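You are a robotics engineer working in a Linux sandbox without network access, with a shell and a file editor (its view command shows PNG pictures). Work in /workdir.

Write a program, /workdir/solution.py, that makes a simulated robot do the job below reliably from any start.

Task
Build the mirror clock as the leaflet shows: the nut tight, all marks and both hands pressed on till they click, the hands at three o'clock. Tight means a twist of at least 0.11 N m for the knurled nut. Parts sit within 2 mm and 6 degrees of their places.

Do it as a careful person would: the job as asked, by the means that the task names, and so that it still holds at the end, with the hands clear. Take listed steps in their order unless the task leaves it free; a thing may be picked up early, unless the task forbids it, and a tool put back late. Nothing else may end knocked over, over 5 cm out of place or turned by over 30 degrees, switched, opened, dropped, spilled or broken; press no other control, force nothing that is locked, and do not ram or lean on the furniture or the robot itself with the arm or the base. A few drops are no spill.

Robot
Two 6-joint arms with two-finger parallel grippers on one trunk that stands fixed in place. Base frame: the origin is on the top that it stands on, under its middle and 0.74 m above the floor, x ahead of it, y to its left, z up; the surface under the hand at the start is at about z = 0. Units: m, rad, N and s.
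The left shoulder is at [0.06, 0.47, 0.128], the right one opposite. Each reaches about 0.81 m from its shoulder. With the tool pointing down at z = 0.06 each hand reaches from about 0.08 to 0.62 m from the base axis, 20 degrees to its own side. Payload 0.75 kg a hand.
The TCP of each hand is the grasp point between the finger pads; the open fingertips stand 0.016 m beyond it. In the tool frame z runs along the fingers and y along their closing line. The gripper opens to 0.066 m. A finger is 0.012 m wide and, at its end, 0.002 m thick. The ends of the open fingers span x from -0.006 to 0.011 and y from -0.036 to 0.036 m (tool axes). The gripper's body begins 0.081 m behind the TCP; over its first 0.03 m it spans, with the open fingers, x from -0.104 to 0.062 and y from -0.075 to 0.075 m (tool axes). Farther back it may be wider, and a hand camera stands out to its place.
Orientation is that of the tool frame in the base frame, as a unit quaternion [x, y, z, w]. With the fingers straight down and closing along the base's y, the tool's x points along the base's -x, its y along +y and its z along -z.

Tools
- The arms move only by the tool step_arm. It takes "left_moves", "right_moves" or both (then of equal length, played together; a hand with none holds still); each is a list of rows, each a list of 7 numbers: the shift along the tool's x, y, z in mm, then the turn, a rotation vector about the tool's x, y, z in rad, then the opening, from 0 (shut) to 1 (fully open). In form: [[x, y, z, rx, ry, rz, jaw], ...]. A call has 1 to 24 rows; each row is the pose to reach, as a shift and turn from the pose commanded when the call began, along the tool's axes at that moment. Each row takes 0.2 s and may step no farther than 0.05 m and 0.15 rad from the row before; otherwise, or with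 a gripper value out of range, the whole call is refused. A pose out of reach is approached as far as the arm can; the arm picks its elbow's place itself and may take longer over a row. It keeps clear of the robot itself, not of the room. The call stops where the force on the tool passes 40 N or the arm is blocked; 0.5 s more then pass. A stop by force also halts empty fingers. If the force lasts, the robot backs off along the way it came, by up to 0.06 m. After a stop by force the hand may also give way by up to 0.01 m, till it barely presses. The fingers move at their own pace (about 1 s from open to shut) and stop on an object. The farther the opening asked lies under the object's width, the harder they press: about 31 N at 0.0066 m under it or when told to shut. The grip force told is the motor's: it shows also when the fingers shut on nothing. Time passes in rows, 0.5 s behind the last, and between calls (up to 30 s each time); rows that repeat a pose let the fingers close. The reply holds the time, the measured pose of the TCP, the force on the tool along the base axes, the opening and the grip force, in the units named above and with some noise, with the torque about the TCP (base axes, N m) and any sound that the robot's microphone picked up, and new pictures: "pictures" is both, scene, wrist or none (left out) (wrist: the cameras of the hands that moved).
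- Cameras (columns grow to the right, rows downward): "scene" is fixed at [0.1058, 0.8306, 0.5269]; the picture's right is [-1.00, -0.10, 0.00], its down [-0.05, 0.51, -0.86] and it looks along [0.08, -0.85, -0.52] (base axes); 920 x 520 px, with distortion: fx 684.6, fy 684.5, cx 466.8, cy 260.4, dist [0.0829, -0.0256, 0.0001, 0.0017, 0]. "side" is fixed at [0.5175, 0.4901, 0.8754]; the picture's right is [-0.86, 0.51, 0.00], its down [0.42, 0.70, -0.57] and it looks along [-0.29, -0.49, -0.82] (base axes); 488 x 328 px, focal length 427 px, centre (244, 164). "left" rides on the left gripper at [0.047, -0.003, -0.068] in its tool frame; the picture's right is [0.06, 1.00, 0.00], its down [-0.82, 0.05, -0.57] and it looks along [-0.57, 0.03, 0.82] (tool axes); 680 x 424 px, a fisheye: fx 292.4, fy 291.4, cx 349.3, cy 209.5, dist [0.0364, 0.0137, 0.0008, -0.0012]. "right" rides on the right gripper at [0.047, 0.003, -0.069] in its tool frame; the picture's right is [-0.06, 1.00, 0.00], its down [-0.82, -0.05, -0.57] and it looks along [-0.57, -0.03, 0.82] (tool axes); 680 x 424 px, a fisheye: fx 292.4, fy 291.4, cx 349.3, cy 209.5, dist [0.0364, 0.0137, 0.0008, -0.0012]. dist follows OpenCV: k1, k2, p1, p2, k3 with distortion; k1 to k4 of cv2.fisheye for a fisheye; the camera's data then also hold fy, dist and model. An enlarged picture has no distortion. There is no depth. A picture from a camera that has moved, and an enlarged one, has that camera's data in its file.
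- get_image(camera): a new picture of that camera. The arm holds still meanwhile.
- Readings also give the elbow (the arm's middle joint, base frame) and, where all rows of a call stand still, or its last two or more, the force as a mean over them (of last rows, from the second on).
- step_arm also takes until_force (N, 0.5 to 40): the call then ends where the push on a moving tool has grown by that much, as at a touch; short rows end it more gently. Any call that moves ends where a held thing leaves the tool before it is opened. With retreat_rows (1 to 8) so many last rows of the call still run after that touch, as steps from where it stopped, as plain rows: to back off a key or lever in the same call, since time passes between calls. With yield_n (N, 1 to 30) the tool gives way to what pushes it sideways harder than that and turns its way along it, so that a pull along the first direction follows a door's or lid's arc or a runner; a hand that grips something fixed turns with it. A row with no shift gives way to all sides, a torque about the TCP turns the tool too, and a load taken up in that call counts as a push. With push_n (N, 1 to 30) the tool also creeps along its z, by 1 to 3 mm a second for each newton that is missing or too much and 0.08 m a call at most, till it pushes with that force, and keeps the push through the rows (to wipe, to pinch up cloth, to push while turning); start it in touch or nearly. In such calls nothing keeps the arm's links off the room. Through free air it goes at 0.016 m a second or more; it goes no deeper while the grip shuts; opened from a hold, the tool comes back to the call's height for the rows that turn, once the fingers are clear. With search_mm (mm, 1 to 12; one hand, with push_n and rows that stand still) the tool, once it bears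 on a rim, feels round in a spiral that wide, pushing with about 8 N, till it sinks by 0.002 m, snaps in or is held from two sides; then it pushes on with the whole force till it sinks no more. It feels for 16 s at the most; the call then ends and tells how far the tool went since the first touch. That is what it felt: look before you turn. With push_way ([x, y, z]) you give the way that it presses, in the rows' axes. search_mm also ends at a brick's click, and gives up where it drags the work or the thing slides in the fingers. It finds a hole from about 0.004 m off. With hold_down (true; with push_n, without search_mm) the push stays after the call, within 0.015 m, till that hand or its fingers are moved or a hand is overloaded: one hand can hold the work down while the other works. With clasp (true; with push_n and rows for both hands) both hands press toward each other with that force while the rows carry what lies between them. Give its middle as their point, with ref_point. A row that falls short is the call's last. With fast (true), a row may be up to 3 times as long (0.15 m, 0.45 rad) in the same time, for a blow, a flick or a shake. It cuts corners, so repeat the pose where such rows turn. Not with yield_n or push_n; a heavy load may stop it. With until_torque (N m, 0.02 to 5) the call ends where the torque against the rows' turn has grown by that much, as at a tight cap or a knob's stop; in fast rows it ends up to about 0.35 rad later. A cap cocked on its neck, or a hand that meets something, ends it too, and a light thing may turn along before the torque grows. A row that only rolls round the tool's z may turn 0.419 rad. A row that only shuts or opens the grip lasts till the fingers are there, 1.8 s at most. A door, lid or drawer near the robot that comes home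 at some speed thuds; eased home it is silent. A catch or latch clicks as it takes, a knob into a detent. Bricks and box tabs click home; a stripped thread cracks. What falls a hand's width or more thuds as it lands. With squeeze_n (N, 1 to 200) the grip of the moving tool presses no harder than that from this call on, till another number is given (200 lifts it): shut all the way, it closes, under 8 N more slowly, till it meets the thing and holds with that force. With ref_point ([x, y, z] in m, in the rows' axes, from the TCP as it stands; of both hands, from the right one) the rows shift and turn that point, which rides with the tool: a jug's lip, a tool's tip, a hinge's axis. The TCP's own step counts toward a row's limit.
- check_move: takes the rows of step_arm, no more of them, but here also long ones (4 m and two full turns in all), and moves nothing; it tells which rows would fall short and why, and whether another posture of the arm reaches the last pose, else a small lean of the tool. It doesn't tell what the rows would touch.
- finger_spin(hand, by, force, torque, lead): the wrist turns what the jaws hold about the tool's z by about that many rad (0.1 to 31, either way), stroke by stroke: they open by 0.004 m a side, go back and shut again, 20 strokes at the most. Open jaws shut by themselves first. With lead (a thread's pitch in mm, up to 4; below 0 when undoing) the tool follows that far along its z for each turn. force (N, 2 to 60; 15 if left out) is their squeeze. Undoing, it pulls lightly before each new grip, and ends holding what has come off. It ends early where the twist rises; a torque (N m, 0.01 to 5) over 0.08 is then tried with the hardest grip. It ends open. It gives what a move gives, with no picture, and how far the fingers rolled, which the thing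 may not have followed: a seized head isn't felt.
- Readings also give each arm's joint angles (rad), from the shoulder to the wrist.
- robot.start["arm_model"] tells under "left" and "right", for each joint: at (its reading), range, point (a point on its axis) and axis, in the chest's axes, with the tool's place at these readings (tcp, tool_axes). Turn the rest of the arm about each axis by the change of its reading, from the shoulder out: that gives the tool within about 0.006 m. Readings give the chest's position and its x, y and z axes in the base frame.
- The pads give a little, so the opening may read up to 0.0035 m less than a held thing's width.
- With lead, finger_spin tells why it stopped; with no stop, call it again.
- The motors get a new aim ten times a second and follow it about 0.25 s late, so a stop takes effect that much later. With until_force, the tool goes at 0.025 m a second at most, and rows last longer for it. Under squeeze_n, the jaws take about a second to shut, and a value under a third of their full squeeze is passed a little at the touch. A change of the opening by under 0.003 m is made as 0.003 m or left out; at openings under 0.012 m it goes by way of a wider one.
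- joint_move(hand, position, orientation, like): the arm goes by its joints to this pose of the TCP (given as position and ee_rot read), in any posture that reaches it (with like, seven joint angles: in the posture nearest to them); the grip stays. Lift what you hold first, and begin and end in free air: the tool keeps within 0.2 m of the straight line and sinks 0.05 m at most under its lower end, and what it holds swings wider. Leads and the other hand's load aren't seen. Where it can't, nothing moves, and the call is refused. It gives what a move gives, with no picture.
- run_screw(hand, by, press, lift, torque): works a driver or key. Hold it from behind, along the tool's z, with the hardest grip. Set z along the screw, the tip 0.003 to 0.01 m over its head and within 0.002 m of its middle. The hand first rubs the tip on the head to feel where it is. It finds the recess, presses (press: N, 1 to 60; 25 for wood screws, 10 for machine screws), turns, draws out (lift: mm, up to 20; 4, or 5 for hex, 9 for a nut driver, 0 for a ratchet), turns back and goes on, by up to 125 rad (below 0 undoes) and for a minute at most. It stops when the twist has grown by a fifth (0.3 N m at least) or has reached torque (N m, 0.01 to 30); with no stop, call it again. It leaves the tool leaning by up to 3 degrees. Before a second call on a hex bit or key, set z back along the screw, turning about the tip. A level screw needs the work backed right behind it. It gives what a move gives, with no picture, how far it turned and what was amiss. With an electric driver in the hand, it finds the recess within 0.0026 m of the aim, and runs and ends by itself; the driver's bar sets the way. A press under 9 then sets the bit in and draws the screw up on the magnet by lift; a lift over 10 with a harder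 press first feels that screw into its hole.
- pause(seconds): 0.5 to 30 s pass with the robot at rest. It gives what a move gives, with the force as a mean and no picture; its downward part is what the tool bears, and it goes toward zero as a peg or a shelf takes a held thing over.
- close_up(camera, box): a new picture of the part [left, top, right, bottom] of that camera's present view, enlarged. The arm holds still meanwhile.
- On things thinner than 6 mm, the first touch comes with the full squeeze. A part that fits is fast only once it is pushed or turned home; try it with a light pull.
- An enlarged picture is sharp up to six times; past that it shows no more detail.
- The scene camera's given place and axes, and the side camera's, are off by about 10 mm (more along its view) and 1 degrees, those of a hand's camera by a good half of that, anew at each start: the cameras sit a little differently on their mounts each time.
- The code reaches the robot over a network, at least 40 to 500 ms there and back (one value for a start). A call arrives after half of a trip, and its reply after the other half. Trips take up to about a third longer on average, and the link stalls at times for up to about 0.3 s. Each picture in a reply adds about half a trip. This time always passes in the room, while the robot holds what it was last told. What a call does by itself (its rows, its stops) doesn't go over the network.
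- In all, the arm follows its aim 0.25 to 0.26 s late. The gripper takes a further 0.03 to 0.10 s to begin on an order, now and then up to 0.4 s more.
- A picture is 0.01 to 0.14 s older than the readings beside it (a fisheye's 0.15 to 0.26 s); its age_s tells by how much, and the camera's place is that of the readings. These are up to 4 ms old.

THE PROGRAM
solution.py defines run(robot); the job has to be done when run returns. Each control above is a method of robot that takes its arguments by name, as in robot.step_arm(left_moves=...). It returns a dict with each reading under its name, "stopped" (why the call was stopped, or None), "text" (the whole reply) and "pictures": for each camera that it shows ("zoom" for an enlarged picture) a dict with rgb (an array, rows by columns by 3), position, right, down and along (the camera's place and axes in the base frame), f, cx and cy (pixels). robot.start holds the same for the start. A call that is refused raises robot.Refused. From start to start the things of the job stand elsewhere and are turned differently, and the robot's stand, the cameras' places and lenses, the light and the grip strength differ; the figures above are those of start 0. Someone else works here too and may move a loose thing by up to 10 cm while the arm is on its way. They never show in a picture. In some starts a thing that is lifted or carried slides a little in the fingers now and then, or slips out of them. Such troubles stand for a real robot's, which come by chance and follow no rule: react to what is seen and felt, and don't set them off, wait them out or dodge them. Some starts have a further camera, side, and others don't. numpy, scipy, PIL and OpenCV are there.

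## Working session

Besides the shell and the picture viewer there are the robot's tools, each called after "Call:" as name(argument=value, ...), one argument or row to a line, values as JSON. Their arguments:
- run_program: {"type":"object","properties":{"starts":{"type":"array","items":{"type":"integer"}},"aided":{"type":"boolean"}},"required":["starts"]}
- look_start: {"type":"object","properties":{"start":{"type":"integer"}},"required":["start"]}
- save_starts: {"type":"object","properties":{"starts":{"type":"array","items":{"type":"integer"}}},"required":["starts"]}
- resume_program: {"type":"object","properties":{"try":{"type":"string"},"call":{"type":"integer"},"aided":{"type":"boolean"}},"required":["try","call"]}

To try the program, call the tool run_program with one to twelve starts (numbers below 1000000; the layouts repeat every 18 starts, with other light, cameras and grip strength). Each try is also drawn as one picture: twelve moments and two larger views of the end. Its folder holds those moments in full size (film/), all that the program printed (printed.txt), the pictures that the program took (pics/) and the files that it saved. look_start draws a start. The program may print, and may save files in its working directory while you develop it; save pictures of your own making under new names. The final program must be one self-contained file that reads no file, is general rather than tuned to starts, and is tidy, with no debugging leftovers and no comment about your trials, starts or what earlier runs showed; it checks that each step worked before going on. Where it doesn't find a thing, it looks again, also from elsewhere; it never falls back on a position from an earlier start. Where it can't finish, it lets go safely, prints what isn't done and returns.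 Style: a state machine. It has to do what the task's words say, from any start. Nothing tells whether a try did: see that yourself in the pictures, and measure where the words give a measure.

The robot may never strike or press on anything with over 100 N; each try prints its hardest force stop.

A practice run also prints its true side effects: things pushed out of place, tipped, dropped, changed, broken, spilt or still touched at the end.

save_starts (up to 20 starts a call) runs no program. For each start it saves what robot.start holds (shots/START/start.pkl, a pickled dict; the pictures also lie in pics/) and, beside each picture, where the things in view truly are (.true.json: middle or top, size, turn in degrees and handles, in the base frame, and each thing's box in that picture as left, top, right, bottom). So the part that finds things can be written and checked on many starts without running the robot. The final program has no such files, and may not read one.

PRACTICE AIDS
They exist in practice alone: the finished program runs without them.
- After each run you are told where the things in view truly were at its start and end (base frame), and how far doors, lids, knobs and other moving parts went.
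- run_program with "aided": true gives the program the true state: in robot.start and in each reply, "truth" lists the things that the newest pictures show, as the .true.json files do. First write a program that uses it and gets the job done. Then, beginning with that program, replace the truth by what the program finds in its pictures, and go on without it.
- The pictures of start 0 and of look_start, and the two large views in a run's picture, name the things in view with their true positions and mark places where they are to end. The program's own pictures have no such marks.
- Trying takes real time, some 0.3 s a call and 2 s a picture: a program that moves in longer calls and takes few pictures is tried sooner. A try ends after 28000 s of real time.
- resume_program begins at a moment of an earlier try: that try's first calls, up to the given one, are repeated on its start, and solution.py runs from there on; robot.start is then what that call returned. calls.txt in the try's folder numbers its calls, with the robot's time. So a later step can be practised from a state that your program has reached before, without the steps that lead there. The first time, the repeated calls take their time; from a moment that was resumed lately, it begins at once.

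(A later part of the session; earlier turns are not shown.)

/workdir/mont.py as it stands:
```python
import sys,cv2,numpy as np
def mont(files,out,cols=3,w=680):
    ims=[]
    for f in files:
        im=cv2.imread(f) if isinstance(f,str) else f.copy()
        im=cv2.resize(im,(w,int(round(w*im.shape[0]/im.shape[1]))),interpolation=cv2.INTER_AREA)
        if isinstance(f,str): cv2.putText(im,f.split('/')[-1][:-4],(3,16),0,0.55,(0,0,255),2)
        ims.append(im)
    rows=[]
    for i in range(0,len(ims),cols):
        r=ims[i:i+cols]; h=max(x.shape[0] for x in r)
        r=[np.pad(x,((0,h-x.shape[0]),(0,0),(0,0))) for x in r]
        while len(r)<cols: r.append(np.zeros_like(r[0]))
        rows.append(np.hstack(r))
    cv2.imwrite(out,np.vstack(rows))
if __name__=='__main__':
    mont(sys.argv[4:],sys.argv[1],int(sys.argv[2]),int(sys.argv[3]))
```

```bash
cd /workdir && awk '/== look . minute/{p=1} p' runs/038_start78/log.txt | cut -c1-165 | sed -n '136,400p' | grep -v '^  \[' | head -70; P=runs/038_start78/pics; ls $P | grep png | sort -n | tr '\n' ' ' | cut -c1-1200; python3 mont.py /tmp/m1.png 4 440 $(ls $P | grep zoom.png | sort -n | sed -n '3,18p' | sed "s#^#$P/#")
```

```text
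glance r1[337,-268] g1[192,-242] y2[340,-329] y1[355,-68] w1[132,-165] things 17
recognise minute hand s0.37 [379.6, -48.5, 36.9] t0.1 y-130.5
recognise minute hand s0.37 [379.6, -48.6, 36.8] t0.1 y-130.5
== pick r minute hand t218 call145 w545
  grasp r c22.6 [332.5, -94.2, 46.6] t25.2 y50.1 head-0.07 w0.0165 held [-0.6, 0.0, -6.8] t5.6 y0.0
measure minute hand s0.47 [336.9, -96.1, 36.3] t24.4 y47.9 guess-off [1.5, 0.1, -4.5, 2.5, 16.6, -13.7]
== look r minute hand t226 call149 w565 at [356.2, -67.2, 46.4]
glance o1[383,303] g1[278,194] y1[355,-67] w1[382,141] things 17
recognise minute hand s0.35 [336.9, -92.7, 31.9] t0.1 y49.4
recognise minute hand s0.28 [333.4, -93.1, 32.9] t0.0 y45.6
recognise minute hand s0.42 [332.9, -93.8, 36.1] t0.0 y49.3
glance r1[331,-262] y1[356,-68] w1[306,-408] things 18
recognise minute hand s0.57 [342.7, -99.6, 33.6] t0.1 y53.1
recognise minute hand s0.56 [342.8, -99.6, 33.6] t0.1 y53.1
recognise minute hand s0.56 [342.8, -99.6, 33.5] t0.1 y53.1
glance r1[204,160] g1[190,-240] y3[271,121] y1[358,-71] w1[397,139] things 18
recognise minute hand s0.67 [334.5, -95.8, 39.8] t25.6 y48.2
glance r1[337,-267] g1[193,-241] y2[340,-329] y2[275,-295] y1[355,-68] w1[144,-158] things 18
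recognise minute hand s0.36 [379.3, -48.4, 36.9] t0.1 y-130.5
recognise minute hand s0.36 [377.7, -51.6, 31.8] t0.1 y-130.4
recognise minute hand s0.33 [332.9, -96.5, 37.5] t0.0 y51.2
== pick r minute hand t258 call167 w644
  grasp r c26.5 [331.9, -93.9, 46.6] t27.8 y50.5 head-0.06 w0.0165 held [-1.2, 0.0, -7.4] t10.4 y-0.0
measure minute hand s0.47 [336.6, -96.5, 37.1] t25.3 y48.2 guess-off [0.8, -0.7, -3.3, 3.8, 15.6, 4.7]
== look r minute hand t268 call171 w662 at [356.2, -67.1, 46.3]
glance r1[270,242] o1[381,304] g1[280,191] y1[355,-66] w1[382,139] things 18
recognise minute hand s0.33 [336.3, -92.7, 31.1] t0.1 y49.1
recognise minute hand s0.29 [333.7, -93.3, 33.3] t0.0 y46.2
recognise minute hand s0.43 [333.4, -92.7, 31.5] t0.1 y49.4
glance r1[331,-262] y1[356,-69] w1[306,-408] things 18
recognise minute hand s0.56 [343.3, -100.1, 32.8] t0.1 y53.0
recognise minute hand s0.56 [343.3, -100.1, 32.8] t0.1 y53.0
recognise minute hand s0.56 [343.3, -100.1, 32.8] t0.1 y53.0
glance g1[190,-240] y3[269,121] y1[357,-70] w1[396,139] things 18
recognise minute hand s0.67 [334.2, -95.5, 39.9] t26.3 y48.2
glance r1[338,-266] g1[292,-348] g1[193,-242] y2[340,-328] y1[355,-68] w1[145,-158] things 18
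recognise minute hand s0.46 [338.0, -98.3, 44.7] t70.7 y54.9
recognise minute hand s0.46 [338.2, -98.1, 44.8] t72.1 y55.2
recognise minute hand s0.30 [373.9, -43.3, 43.9] t20.5 y-127.9
== pick r minute hand t300 call189 w742
  grasp r c27.8 [331.5, -93.5, 46.7] t28.5 y50.6 head-0.06 w0.0165 held [-1.2, 0.0, -7.5] t10.4 y-0.0
measure minute hand s0.45 [336.5, -96.6, 37.4] t26.2 y48.3 guess-off [0.6, -1.0, -3.3, 0.6, 10.1, 5.5]
== look r minute hand t308 call193 w764 at [355.9, -66.8, 46.4]
glance o1[381,304] g1[279,194] y1[356,-67] w1[382,142] things 18
recognise minute hand s0.37 [338.2, -91.2, 31.8] t0.1 y49.5
recognise minute hand s0.28 [333.4, -93.1, 33.4] t0.0 y45.6
recognise minute hand s0.44 [333.4, -93.2, 34.6] t0.1 y49.5
glance r1[332,-262] y1[356,-69] things 18
recognise minute hand s0.56 [337.4, -98.9, 40.1] t20.8 y54.8
recognise minute hand s0.57 [343.3, -99.9, 32.9] t0.1 y53.0
recognise minute hand s0.56 [343.3, -99.9, 32.9] t0.1 y53.0
glance r1[203,160] g1[190,-240] y2[57,120] y3[270,121] y1[358,-70] w1[396,137] things 18
recognise minute hand s0.65 [336.4, -96.7, 43.1] t26.1 y52.0
glance r1[337,-267] g1[193,-242] y2[340,-329] y1[355,-68] things 18
recognise minute hand s0.42 [337.6, -98.1, 45.2] t74.7 y55.2
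recognise minute hand s0.43 [337.7, -98.0, 45.3] t74.2 y55.2
recognise minute hand s0.34 [373.2, -44.9, 36.3] t0.0 y-127.8
== pick r minute hand t341 call211 w858
  grasp r c19.9 [335.2, -95.0, 47.2] t26.4 y54.2 head0.01 w0.0165 held [-1.1, -0.0, -4.5] t9.5 y0.0
measure minute hand s0.50 [334.3, -98.0, 43.6] t26.4 y50.0 guess-off [-2.4, 0.5, 0.6, -2.9, 19.4, -30.6]
== look r minute hand t350 call215 w882 at [356.8, -66.6, 46.8]
glance r1[272,244] o1[384,305] y1[356,-68] w1[382,140] things 18
recognise minute hand s0.36 [337.8, -91.6, 32.0] t0.1 y49.5
recognise minute hand s0.30 [383.7, -40.5, 30.5] t0.1 y-130.9
recognise minute hand s0.37 [334.2, -93.1, 31.4] t0.0 y51.3
glance r1[332,-263] y1[356,-68] things 18
recognise minute hand s0.58 [342.9, -100.0, 33.4] t0.1 y53.1
recognise minute hand s0.58 [342.9, -100.0, 33.4] t0.1 y53.1
recognise minute hand s0.58 [342.9, -100.0, 33.4] t0.1 y53.1
glance g1[191,-241] y2[56,119] y2[270,121] y1[357,-71] w1[397,138] things 18
000_left.png 000_right.png 000_scene.png 000_side.png 003_left.png 006_right.png 011_right.png 015_right.png 019_right.png 022_right.png 029_left.png 033_left.png 036_left.png 040_left.png 044_left.png 047_left.png 051_left.png 054_left.png 060_right.png 063_right.png 067_right.png 070_right.png 074_right.png 075_zoom.png 078_right.png 079_zoom.png 090_right.png 091_zoom.png 115_right.png 116_zoom.png 126_right.png 127_zoom.png 130_right.png 132_zoom.png 137_right.png 138_zoom.png 141_right.png 142_zoom.png 148_right.png 152_right.png 155_right.png 156_zoom.png 160_right.png 161_zoom.png 166_right.png 167_zoom.png 172_right.png 173_zoom.png 176_right.png 177_zoom.png 181_right.png 182_zoom.png 185_right.png 186_zoom.png 191_right.png 192_zoom.png 197_right.png 198_zoom.png 201_right.png 202_zoom.png 205_right.png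 206_zoom.png 210_right.png 211_zoom.png 215_right.png 216_zoom.png 221_right.png 222_zoom.png 225_right.png 226_zoom.png 230_right.png 231_zoom.png 234_right.png 235_zoom.png 240_right.png 241_zoom.png 245_right.png 246_zoom.png 250_right.png 251_zoom.png 254_right.png 255_zoom.png 258_right.png 259_zoom.png 264_right.png 265_zoom.png 269_right.png 270_zoom.png 274_right.p
```

View /tmp/m1.png

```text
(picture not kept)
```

```bash
cd /workdir && sed -n 60,363p src/f_parts.py
```

```text
           postures((0, 20, 40, 90, 180), 18, np.radians(np.arange(0, 90, 10))), 20, 8)
ROSETTE = Kind('rosette', 'orange', [turned((22.3, 0), (23, 0.7), (23, 9.2))]
               + [turned((5.9, 0), (6.63, 0.7), (6.63, 9.3), (6, 10), count=16) + lobe for lobe in ring(21.1, 0, 10)],
               [ring(2.6, 10, 12) + dot for dot in ring(22.15, 0, 10)], [], np.pi / 5,
               postures((0, 15), 12, np.radians(np.arange(0, 36, 4))), 52.3, 3.5)
NUT = Kind('nut', 'yellow', [turned((12.2, 0), (12.8, 0.7), (12.8, 8.4), (12.05, 9.2))], [],
           [ring(5.27, 9.2, 32), ring(12.05, 9.2, 32)], ROUND, postures((0, 20, 40, 90), 12, [0]), 25, 3.5)
HOUR_HAND = clock_hand('hour hand', 'white', [(8, 9.7), (7.7, 10)], [(6, 3), (32.7, 1.93)],
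                       [(31.7, 1.93), (37, 4.4), (42.9, 6.5), (48.7, 5.75), (56, 0.5)], [ring(2.55, 10, 24)])
MINUTE_HAND = clock_hand('minute hand', 'yellow', [(8.05, 10), (7.5, 10.5), (5, 12), (1.5, 13)], [(6, 3.1), (57.8, 1.87)],
                         [(56.8, 1.87), (61.9, 3.33), (67.5, 4.62), (73, 3.9), (80, 0.5)], [])
KINDS = [RED, YELLOW, GREEN, ROSETTE, NUT, HOUR_HAND, MINUTE_HAND]


def tones(rgb, blur):
    """Per pixel: red over green, green over blue and brightness, as logarithms."""
    c = np.log(cv2.GaussianBlur(rgb.astype(np.float32), (0, 0), blur) + 8)
    return np.dstack([c[..., 0] - c[..., 1], c[..., 1] - c[..., 2], c[..., 1]])


def table_tones(picture):
    red, yellow, light = np.moveaxis(tones(picture.rgb, 0.6), -1, 0)
    wood = (red > -0.05) & (red < 0.42) & (yellow > 0.08) & (yellow < 0.62) & (light > 4)
    return [np.median(x[wood]) for x in (red, yellow, light)] if wood.mean() > 0.05 else (0.2, 0.3, 4.9)


def colour_masks(picture):
    """For each colour of part, the pixels that have it."""
    red, yellow, light = np.moveaxis(tones(picture.rgb, 0.6 if picture.fisheye else 1.5), -1, 0)
    red_0, yellow_0, light_0 = table_tones(picture.whole)
    warm, pale = red - red_0 - 0.55 * (yellow - yellow_0), red_0 + yellow_0 - red - yellow
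    return {'red': (warm > 0.17) & (yellow > -0.1) & (yellow < 0.12 + 0.3 * red) & (light > 2.7),
            'orange': (warm > 0.08) & (yellow > 0.2 + 0.3 * red) & (red > red_0 + 0.18) & (light > 3.3),
            'green': (warm < -0.25) & (red < red_0 - 0.2) & (yellow > 0.02) & (light > 3.2),
            'yellow': (warm < -0.06) & (yellow > yellow_0 + 0.24) & (red > -0.12) & (light > 3.3),
            'white': (pale > 0.1) & (pale < 0.5) & (red > red_0 - 0.25) & (light > light_0 - (0.3 if picture.fisheye else 0.55))}


class Blob:
    """A patch of one colour, measured as if it lay on the table, or on the dial where it is seen against that."""

    def __init__(self, colour, contour, picture, camera, dial):
        self.colour, self.contour = colour, contour
        off_axis = norm(picture.on_plane(camera, contour, dial[2, 3] + 0.006).mean(0)[:2] - dial[:2, 3])
        radii = np.linalg.norm(picture.on_plane(camera, contour, dial[2, 3]) - dial[:3, 3], axis=1)
        self.on_rim = np.mean(np.abs(radii - DIAL_RADIUS) < 0.012) > 0.65
        self.by_rim = 0 < off_axis - DIAL_RADIUS < 0.06  # there, a hand may lie with its blade in the shade or under the dial
        z = dial[2, 3] + 0.006 if off_axis < DIAL_RADIUS else MAT_Z + 0.006
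        self.outline = picture.on_plane(camera, contour, z)
        flat = self.outline[:, :2].astype(np.float32)
        (x, y), sides, _ = cv2.minAreaRect(flat)
        self.place = np.array([x, y, z])
        self.distance = norm(self.place - camera[:3, 3])
        self.area, self.length, self.width = cv2.contourArea(flat), max(sides), min(sides)
        self.uncut = bool(picture.inside(contour, 3).all())
        self.kinds = [kind for kind in KINDS if kind.colour == colour and self.may_be(kind)]

    def may_be(self, kind):
        if kind.is_hand:
            least = 0.3 if self.by_rim and self.area < 0.7 * self.length * self.width else 0.7
            return least < self.length / np.ptp(kind.corners[:, 0]) < 1.4 and self.width < 0.034 and self.area > 150e-6
        if kind is ROSETTE:
            return 0.04 < self.length < 0.085 and self.area > 500e-6
        return 0.017 < self.length < 0.05 and self.width > 0.011 and self.area > 150e-6


def stands_out(blob, picture, mask):
    """Whether a blob is filled with its colour, and is no mere shine on the table or a piece of the dial's white rim."""
    x, y, width, height = cv2.boundingRect(blob.contour.astype(np.int32))
    gap = 1.5 if picture.fisheye else 5
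    window = np.s_[max(y - 15, 0):y + height + 15, max(x - 15, 0):x + width + 15]
    inside = cv2.fillPoly(np.zeros_like(mask), [blob.contour.astype(np.int32)], 1)[window]
    if mask[window][inside > 0].mean() < 0.55:
        return False
    if blob.colour != 'white':
        return True
    tone, outside = tones(picture.rgb[window], 0.6), cv2.distanceTransform(1 - inside, cv2.DIST_L2, 3)
    steps = tone[(outside > gap) & (outside < 2.7 * gap)] - np.median(tone[inside > 0], 0)
    return np.percentile(np.linalg.norm(steps, axis=1), 25) > 0.12 and not blob.on_rim


def without_lines(mask, picture, camera, dial):
    """The white mask without the dial's dots and lines. In a whole picture, what is as thin beside the dial may be a far hand."""
    middle = dial[:3, 3] if picture.fisheye else picture.on_plane(camera, picture.c, dial[2, 3])
    line = 3 + 2 * int(0.0012 * picture.f[0] / norm(middle - camera[:3, 3]))
    thick = cv2.morphologyEx(mask, cv2.MORPH_OPEN, cv2.getStructuringElement(cv2.MORPH_ELLIPSE, (line, line)))
    if picture.fisheye:
        thin = np.argwhere(mask > thick)
        beside = np.linalg.norm(picture.on_plane(camera, thin[:, ::-1], dial[2, 3]) - dial[:3, 3], axis=1) > DIAL_RADIUS + 0.005
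        thick[tuple(thin[beside].T)] = 1
    return thick


def find_blobs(picture, camera, dial):
    """The patches that may be parts."""
    blobs = []
    size = 3 if picture.fisheye else 9
    for colour, mask in colour_masks(picture).items():
        mask = mask.astype(np.uint8)
        if colour == 'white':
            mask = without_lines(mask, picture, camera, dial)
        mask = cv2.morphologyEx(mask, cv2.MORPH_CLOSE, np.ones((size, size), np.uint8))
        if not picture.fisheye:
            mask = cv2.morphologyEx(mask, cv2.MORPH_OPEN, np.ones((5, 5), np.uint8))
        found = [Blob(colour, contour[:, 0].astype(float), picture, camera, dial)
                 for contour in cv2.findContours(mask, cv2.RETR_EXTERNAL, cv2.CHAIN_APPROX_NONE)[0]
                 if cv2.contourArea(contour) > 4 * size * size]
        blobs += [blob for blob in found if blob.kinds and stands_out(blob, picture, mask)]
    return blobs


def guess_poses(kind, blob, camera):
    """Poses in the camera's frame, no two alike, whose outline best matches a blob's; with each, whether it stands level."""
    rays = unit(apply(inv(camera), blob.outline))
    aim = turn_between(UP, rays.mean(0))
    rays = rays @ aim
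    ways = ring(1, 0, 36)[:, :2]
    seen = (rays[:, :2] / rays[:, 2:] @ ways.T).max(0)
    distance = norm(blob.place - camera[:3, 3])
    orientations = camera[:3, :3].T @ kind.orientations
    corners = (kind.corners - kind.centre) @ np.swapaxes(aim.T @ orientations, 1, 2)
    reach = (corners[..., :2] / (distance + corners[..., 2:]) @ ways.T).max(1)
    basis = np.concatenate([reach[..., None], np.broadcast_to(ways, (len(reach), 36, 2))], -1)
    solution = np.linalg.pinv(basis) @ seen
    miss = distance * np.std(np.einsum('kij,kj->ki', basis, solution) - seen, axis=1)
    places = np.c_[solution[:, 1:], np.ones(len(miss))] @ aim.T * (distance / solution[:, :1]) - orientations @ kind.centre
    poses = []
    order = np.argsort(miss + 0.001 * np.abs(solution[:, 0] - 1))
    for k in [order[kind.orientations[order, 2, 2] > 0.99][0], *order]:
        if all(T[:3, 2] @ orientations[k, :, 2] < (0.985 if kind is ROSETTE else 0.88) for T in poses):
            poses.append(pose(orientations[k], places[k]))
            if len(poses) == 6:
                break
    return [(T, k == 0) for k, T in enumerate(poses)]


def guess_hand(kind, blob, camera, levels):
    """Likewise for a hand, of which the blob may be only a piece: its point or its hub is at one end of that."""
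    rays = blob.outline - camera[:3, 3]
    poses = []
    for level in levels:
        for end in ([kind.corners[:, 0].max(), 0, 0.002], [kind.corners[:, 0].min(), 0, 0.005]):
            flat = camera[:3, 3] + rays * ((level + end[2] - camera[2, 3]) / rays[:, 2:])
            axis = np.linalg.svd(flat - flat.mean(0), full_matrices=False)[2][0]
            for along in (flat @ axis, -flat @ axis):
                point = flat[along > along.max() - 0.001].mean(0)
                way = (point - flat.mean(0)) * end[0]
                poses.append(inv(camera) @ pose(rot_z(np.arctan2(way[1], way[0])), point) @ inv(pose(p=end)))
    return [(T, True) for T in poses] + [(T, False) for T in poses[:4]]


def behind_fingers(points, eye, width):
    """Which points of the hand frame the fingers hide from the eye."""
    p = points[:, None] + np.linspace(0.01, 0.5, 50)[:, None] * (eye - points)[:, None]
    x, y, z = p[..., 0], np.abs(p[..., 1]) - width / 2, p[..., 2]
    return ((z > -0.001) & (y > 0.0012) & (y < 0.003 + 0.5 * z) & (x > -0.0066 - 0.3 * z) & (x < 0.0062 + 0.2 * z)).any(1)


class Fitter:
    """Fits parts to the edges of one close picture. Poses are in the camera's frame."""

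    def __init__(self, picture, arm, dial):
        self.picture, self.mount, self.width = picture, arm.mount, arm.width
        self.to_dial = inv(dial) @ arm.camera(picture)
        self.tones = tones(picture.rgb, 1.0)
        bins = np.clip((self.tones - [-1.6, -1.6, 2.0]) / [0.1, 0.1, 0.25], 0, [35, 43, 15]).astype(int)
        self.bins = np.ravel_multi_index(np.moveaxis(bins, -1, 0), (36, 44, 16))

    def pixels(self, T, points):
        return self.picture.project(apply(T, points))

    def faces_camera(self, kind, T):
        return T[:3, 2] @ unit(apply(T, 2 * kind.middle)) < -0.25

    def behind_dial(self, T, points):
        eye, points = self.to_dial[:3, 3], apply(self.to_dial @ T, points)
        crossings = eye + (points - eye) * (eye[2] + 0.003) / (eye[2] - points[..., 2:])
        return (points[..., 2] < -0.01) & (np.linalg.norm(crossings[..., :2], axis=-1) < DIAL_RADIUS + 0.003)

    def scale(self, kind, T):
        """Pixels per metre at the part."""
        return self.picture.f[0] / apply(T, kind.middle)[2]

    def likeness(self, kind, T):
        """How much each pixel is coloured like the part rather than like what is round it, from 0 to 1."""
        body, inlay = np.zeros((2, *self.bins.shape), np.uint8)
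        for solid in kind.solids:
            cv2.fillConvexPoly(body, cv2.convexHull(np.round(self.pixels(T, solid)).astype(np.int32)), 1)
        for curve in (kind.inlays if self.faces_camera(kind, T) else []):
            cv2.fillPoly(inlay, [np.round(self.pixels(T, curve)).astype(np.int32)], 1)
        body[inlay > 0] = 0
        gap = 0.0006 * self.scale(kind, T)
        inside = cv2.distanceTransform(body, cv2.DIST_L2, 3) > gap
        outside = cv2.distanceTransform(1 - body, cv2.DIST_L2, 3)
        shares = []
        for region in (inside, (outside > gap) & (outside < 10 * gap)):
            counts = np.bincount(self.bins[region], minlength=36 * 44 * 16).reshape(36, 44, 16) / max(region.sum(), 1)
            shares.append(gaussian_filter(counts, (0.6, 0.6, 0.8)).ravel() + 1e-6)
        return (shares[0] / (shares[0] + shares[1])).astype(np.float32)[self.bins]

    def outline(self, kind, T):
        """Visible points of the part's edges, their normals away from its colour, and whether the colour changes there."""
        curves = []
        for solid in kind.solids:
            pixels = self.pixels(T, solid).astype(np.float32)
            order = cv2.convexHull(pixels, returnPoints=False)[:, 0]
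            curves.append((solid[order], pixels[order], 1))
        hulls = [pixels for _, pixels, _ in curves]
        if self.faces_camera(kind, T):
            curves += [(curve, self.pixels(T, curve), -1) for curve in kind.inlays]
            curves += [(curve, self.pixels(T, curve), 0) for curve in kind.rims]
        spacing = 0.0009 * self.scale(kind, T)
        result = []
        for points, pixels, sense in curves:
            sides = np.roll(pixels, -1, 0) - pixels
            ends = np.r_[0, np.cumsum(np.linalg.norm(sides, axis=1))]
            along = np.interp(np.arange(spacing / 2, ends[-1], spacing), ends, np.arange(len(ends)))
            k, share = along.astype(int) % len(points), along[:, None] % 1
            here = pixels[k] + share * sides[k]
            normals = unit(sides[k])[:, ::-1] * [1, -1]
            normals *= (sense or 1) * np.sign(((here - pixels.mean(0)) * normals).sum(1))[:, None]
            free = np.array([sense < 1 or all(hull is pixels or cv2.pointPolygonTest(hull, tuple(map(float, u)), True) < -2
                                              for hull in hulls) for u in here], bool)
            spots = points[k] + share * (np.roll(points, -1, 0) - points)[k]
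            result.append(np.c_[spots, normals, np.full(len(k), abs(sense))][free])
        result = np.concatenate(result)
        shown = self.picture.inside(self.pixels(T, result[:, :3]), 4) & ~self.behind_dial(T, result[:, :3])
        shown &= ~behind_fingers(apply(self.mount @ T, result[:, :3]), self.mount[:3, 3], self.width)
        return result[shown, :3], result[shown, 3:5], result[shown, 5] > 0

    def edges(self, likeness, pixels, normals, coloured, reach):
        """For each point, how far along its normal the best edge lies, and how strong that edge is."""
        steps = np.arange(-int(reach) - 3, int(reach) + 4)
        line = pixels[:, None] + steps[:, None] * normals[:, None]

        def change(values):
            return values[:, :-4] + values[:, 1:-3] - values[:, 3:-1] - values[:, 4:]
        contrast = np.linalg.norm(change(sample(self.tones, line)) * [1, 1, 0.7], axis=-1) / 2
        contrast = contrast / (contrast + 0.2)
        fall = change(sample(likeness, line)) / 2
        strength = np.where(coloured[:, None], contrast * np.clip(0.3 + fall, 0.05, 1), 0.7 * contrast)
        k = 1 + np.argmax((strength * np.exp(-0.4 * (steps[2:-2] / reach) ** 2))[:, 1:-1], 1)
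        before, best, after = (strength[np.arange(len(k)), k + d] for d in (-1, 0, 1))
        return steps[2:-2][k] + np.clip(0.5 * (before - after) / np.minimum(before + after - 2 * best, -1e-6), -1, 1), best

    def refine(self, kind, T, leash, reaches=(0.002, 0.0012, 0.0007, 0.0004)):
        """The part's pose near T, and the share of its edges that the picture bears out."""
        for reach in reaches:
            points, normals, coloured = self.outline(kind, T)
            if len(points) < 20 or self.behind_dial(T, kind.middle):
                return T, 0.0
            scale, pixels = self.scale(kind, T), self.pixels(T, points)
            shift, strength = self.edges(self.likeness(kind, T), pixels, normals, coloured, max(3.0, reach * scale))
            seen, weight = pixels + shift[:, None] * normals, np.minimum(strength / 0.3, 1) / (0.25 * reach * scale)

            def moved(x):
                return T @ pose(p=kind.middle) @ twist(x * SMALL) @ pose(p=-kind.middle)
            x = fit(lambda x: ((self.pixels(moved(x), points) - seen) * normals).sum(1) * weight,
                    lambda x: np.r_[leash(moved(x)), x / 20], np.zeros(6), 2)[0]
            T = moved(x)
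        miss = ((self.pixels(T, points) - seen) * normals).sum(1) / scale
        return T, float(np.mean(np.minimum(strength / 0.25, 1) * np.exp(-0.5 * (miss / (0.0004 if kind is NUT else 0.00022)) ** 2)))

    def shows_mirror(self, kind, T):
        """Whether the top of a mark at that pose has a patch in its middle that is not of the mark's colour."""
        def tint(radii):
            points = np.concatenate([ring(radius, kind.height, 16) for radius in radii])
            return sample(self.tones, self.pixels(T, points))[:, :2]
        body = np.median(tint((0.0082, 0.009)), 0)
        return np.percentile(np.linalg.norm(tint((0.001, 0.002, 0.003, 0.0036)) - body, axis=1), 70) > 0.3 * norm(body)


def flipped(kind, T):
    return T @ pose(p=kind.middle) @ pose(rot_x(np.pi)) @ pose(p=-kind.middle)


def foot_of(kind, T):
    return float(apply(T, kind.corners)[:, 2].min())


def recognise(fitter, camera, blob, levels):
    """The kind and the pose in the base frame that explain a blob best, and how well; the part rests on one of the levels."""
    best = None, None, 0.0
    for kind in blob.kinds:
        def rests(T):
            return np.array([min(foot_of(kind, camera @ T) - levels, key=abs) / 0.001])

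        def keeps(axis, give):
            return lambda T: np.r_[rests(T), np.cross(T[:3, 2], axis) / give]
        for guess, level in guess_hand(kind, blob, camera, levels) if kind.is_hand else guess_poses(kind, blob, camera):
            if kind.is_mark and guess[:3, 2] @ guess[:3, 3] > 0:
                guess = flipped(kind, guess)
            T, _ = fitter.refine(kind, guess, keeps(guess[:3, 2], 0.003 if level else 0.05), (0.0035, 0.002, 0.0012))
            if kind.is_mark and not fitter.shows_mirror(kind, T):
                T = flipped(kind, T)
            T, score = fitter.refine(kind, T, keeps(guess[:3, 2], 0.003 if level else 1), (0.001, 0.0007, 0.0004))
            score -= 0.08 * (not level) + 0.03 * max(abs(rests(T)[0]) - 2.5, 0)
            if kind is NUT and tilt_of(camera @ T) > np.pi / 2:
                T = flipped(kind, T)
            if score > best[2]:
                best = kind, camera @ T, score
            if kind.is_hand and score > 0.8:
                break
    return best
```

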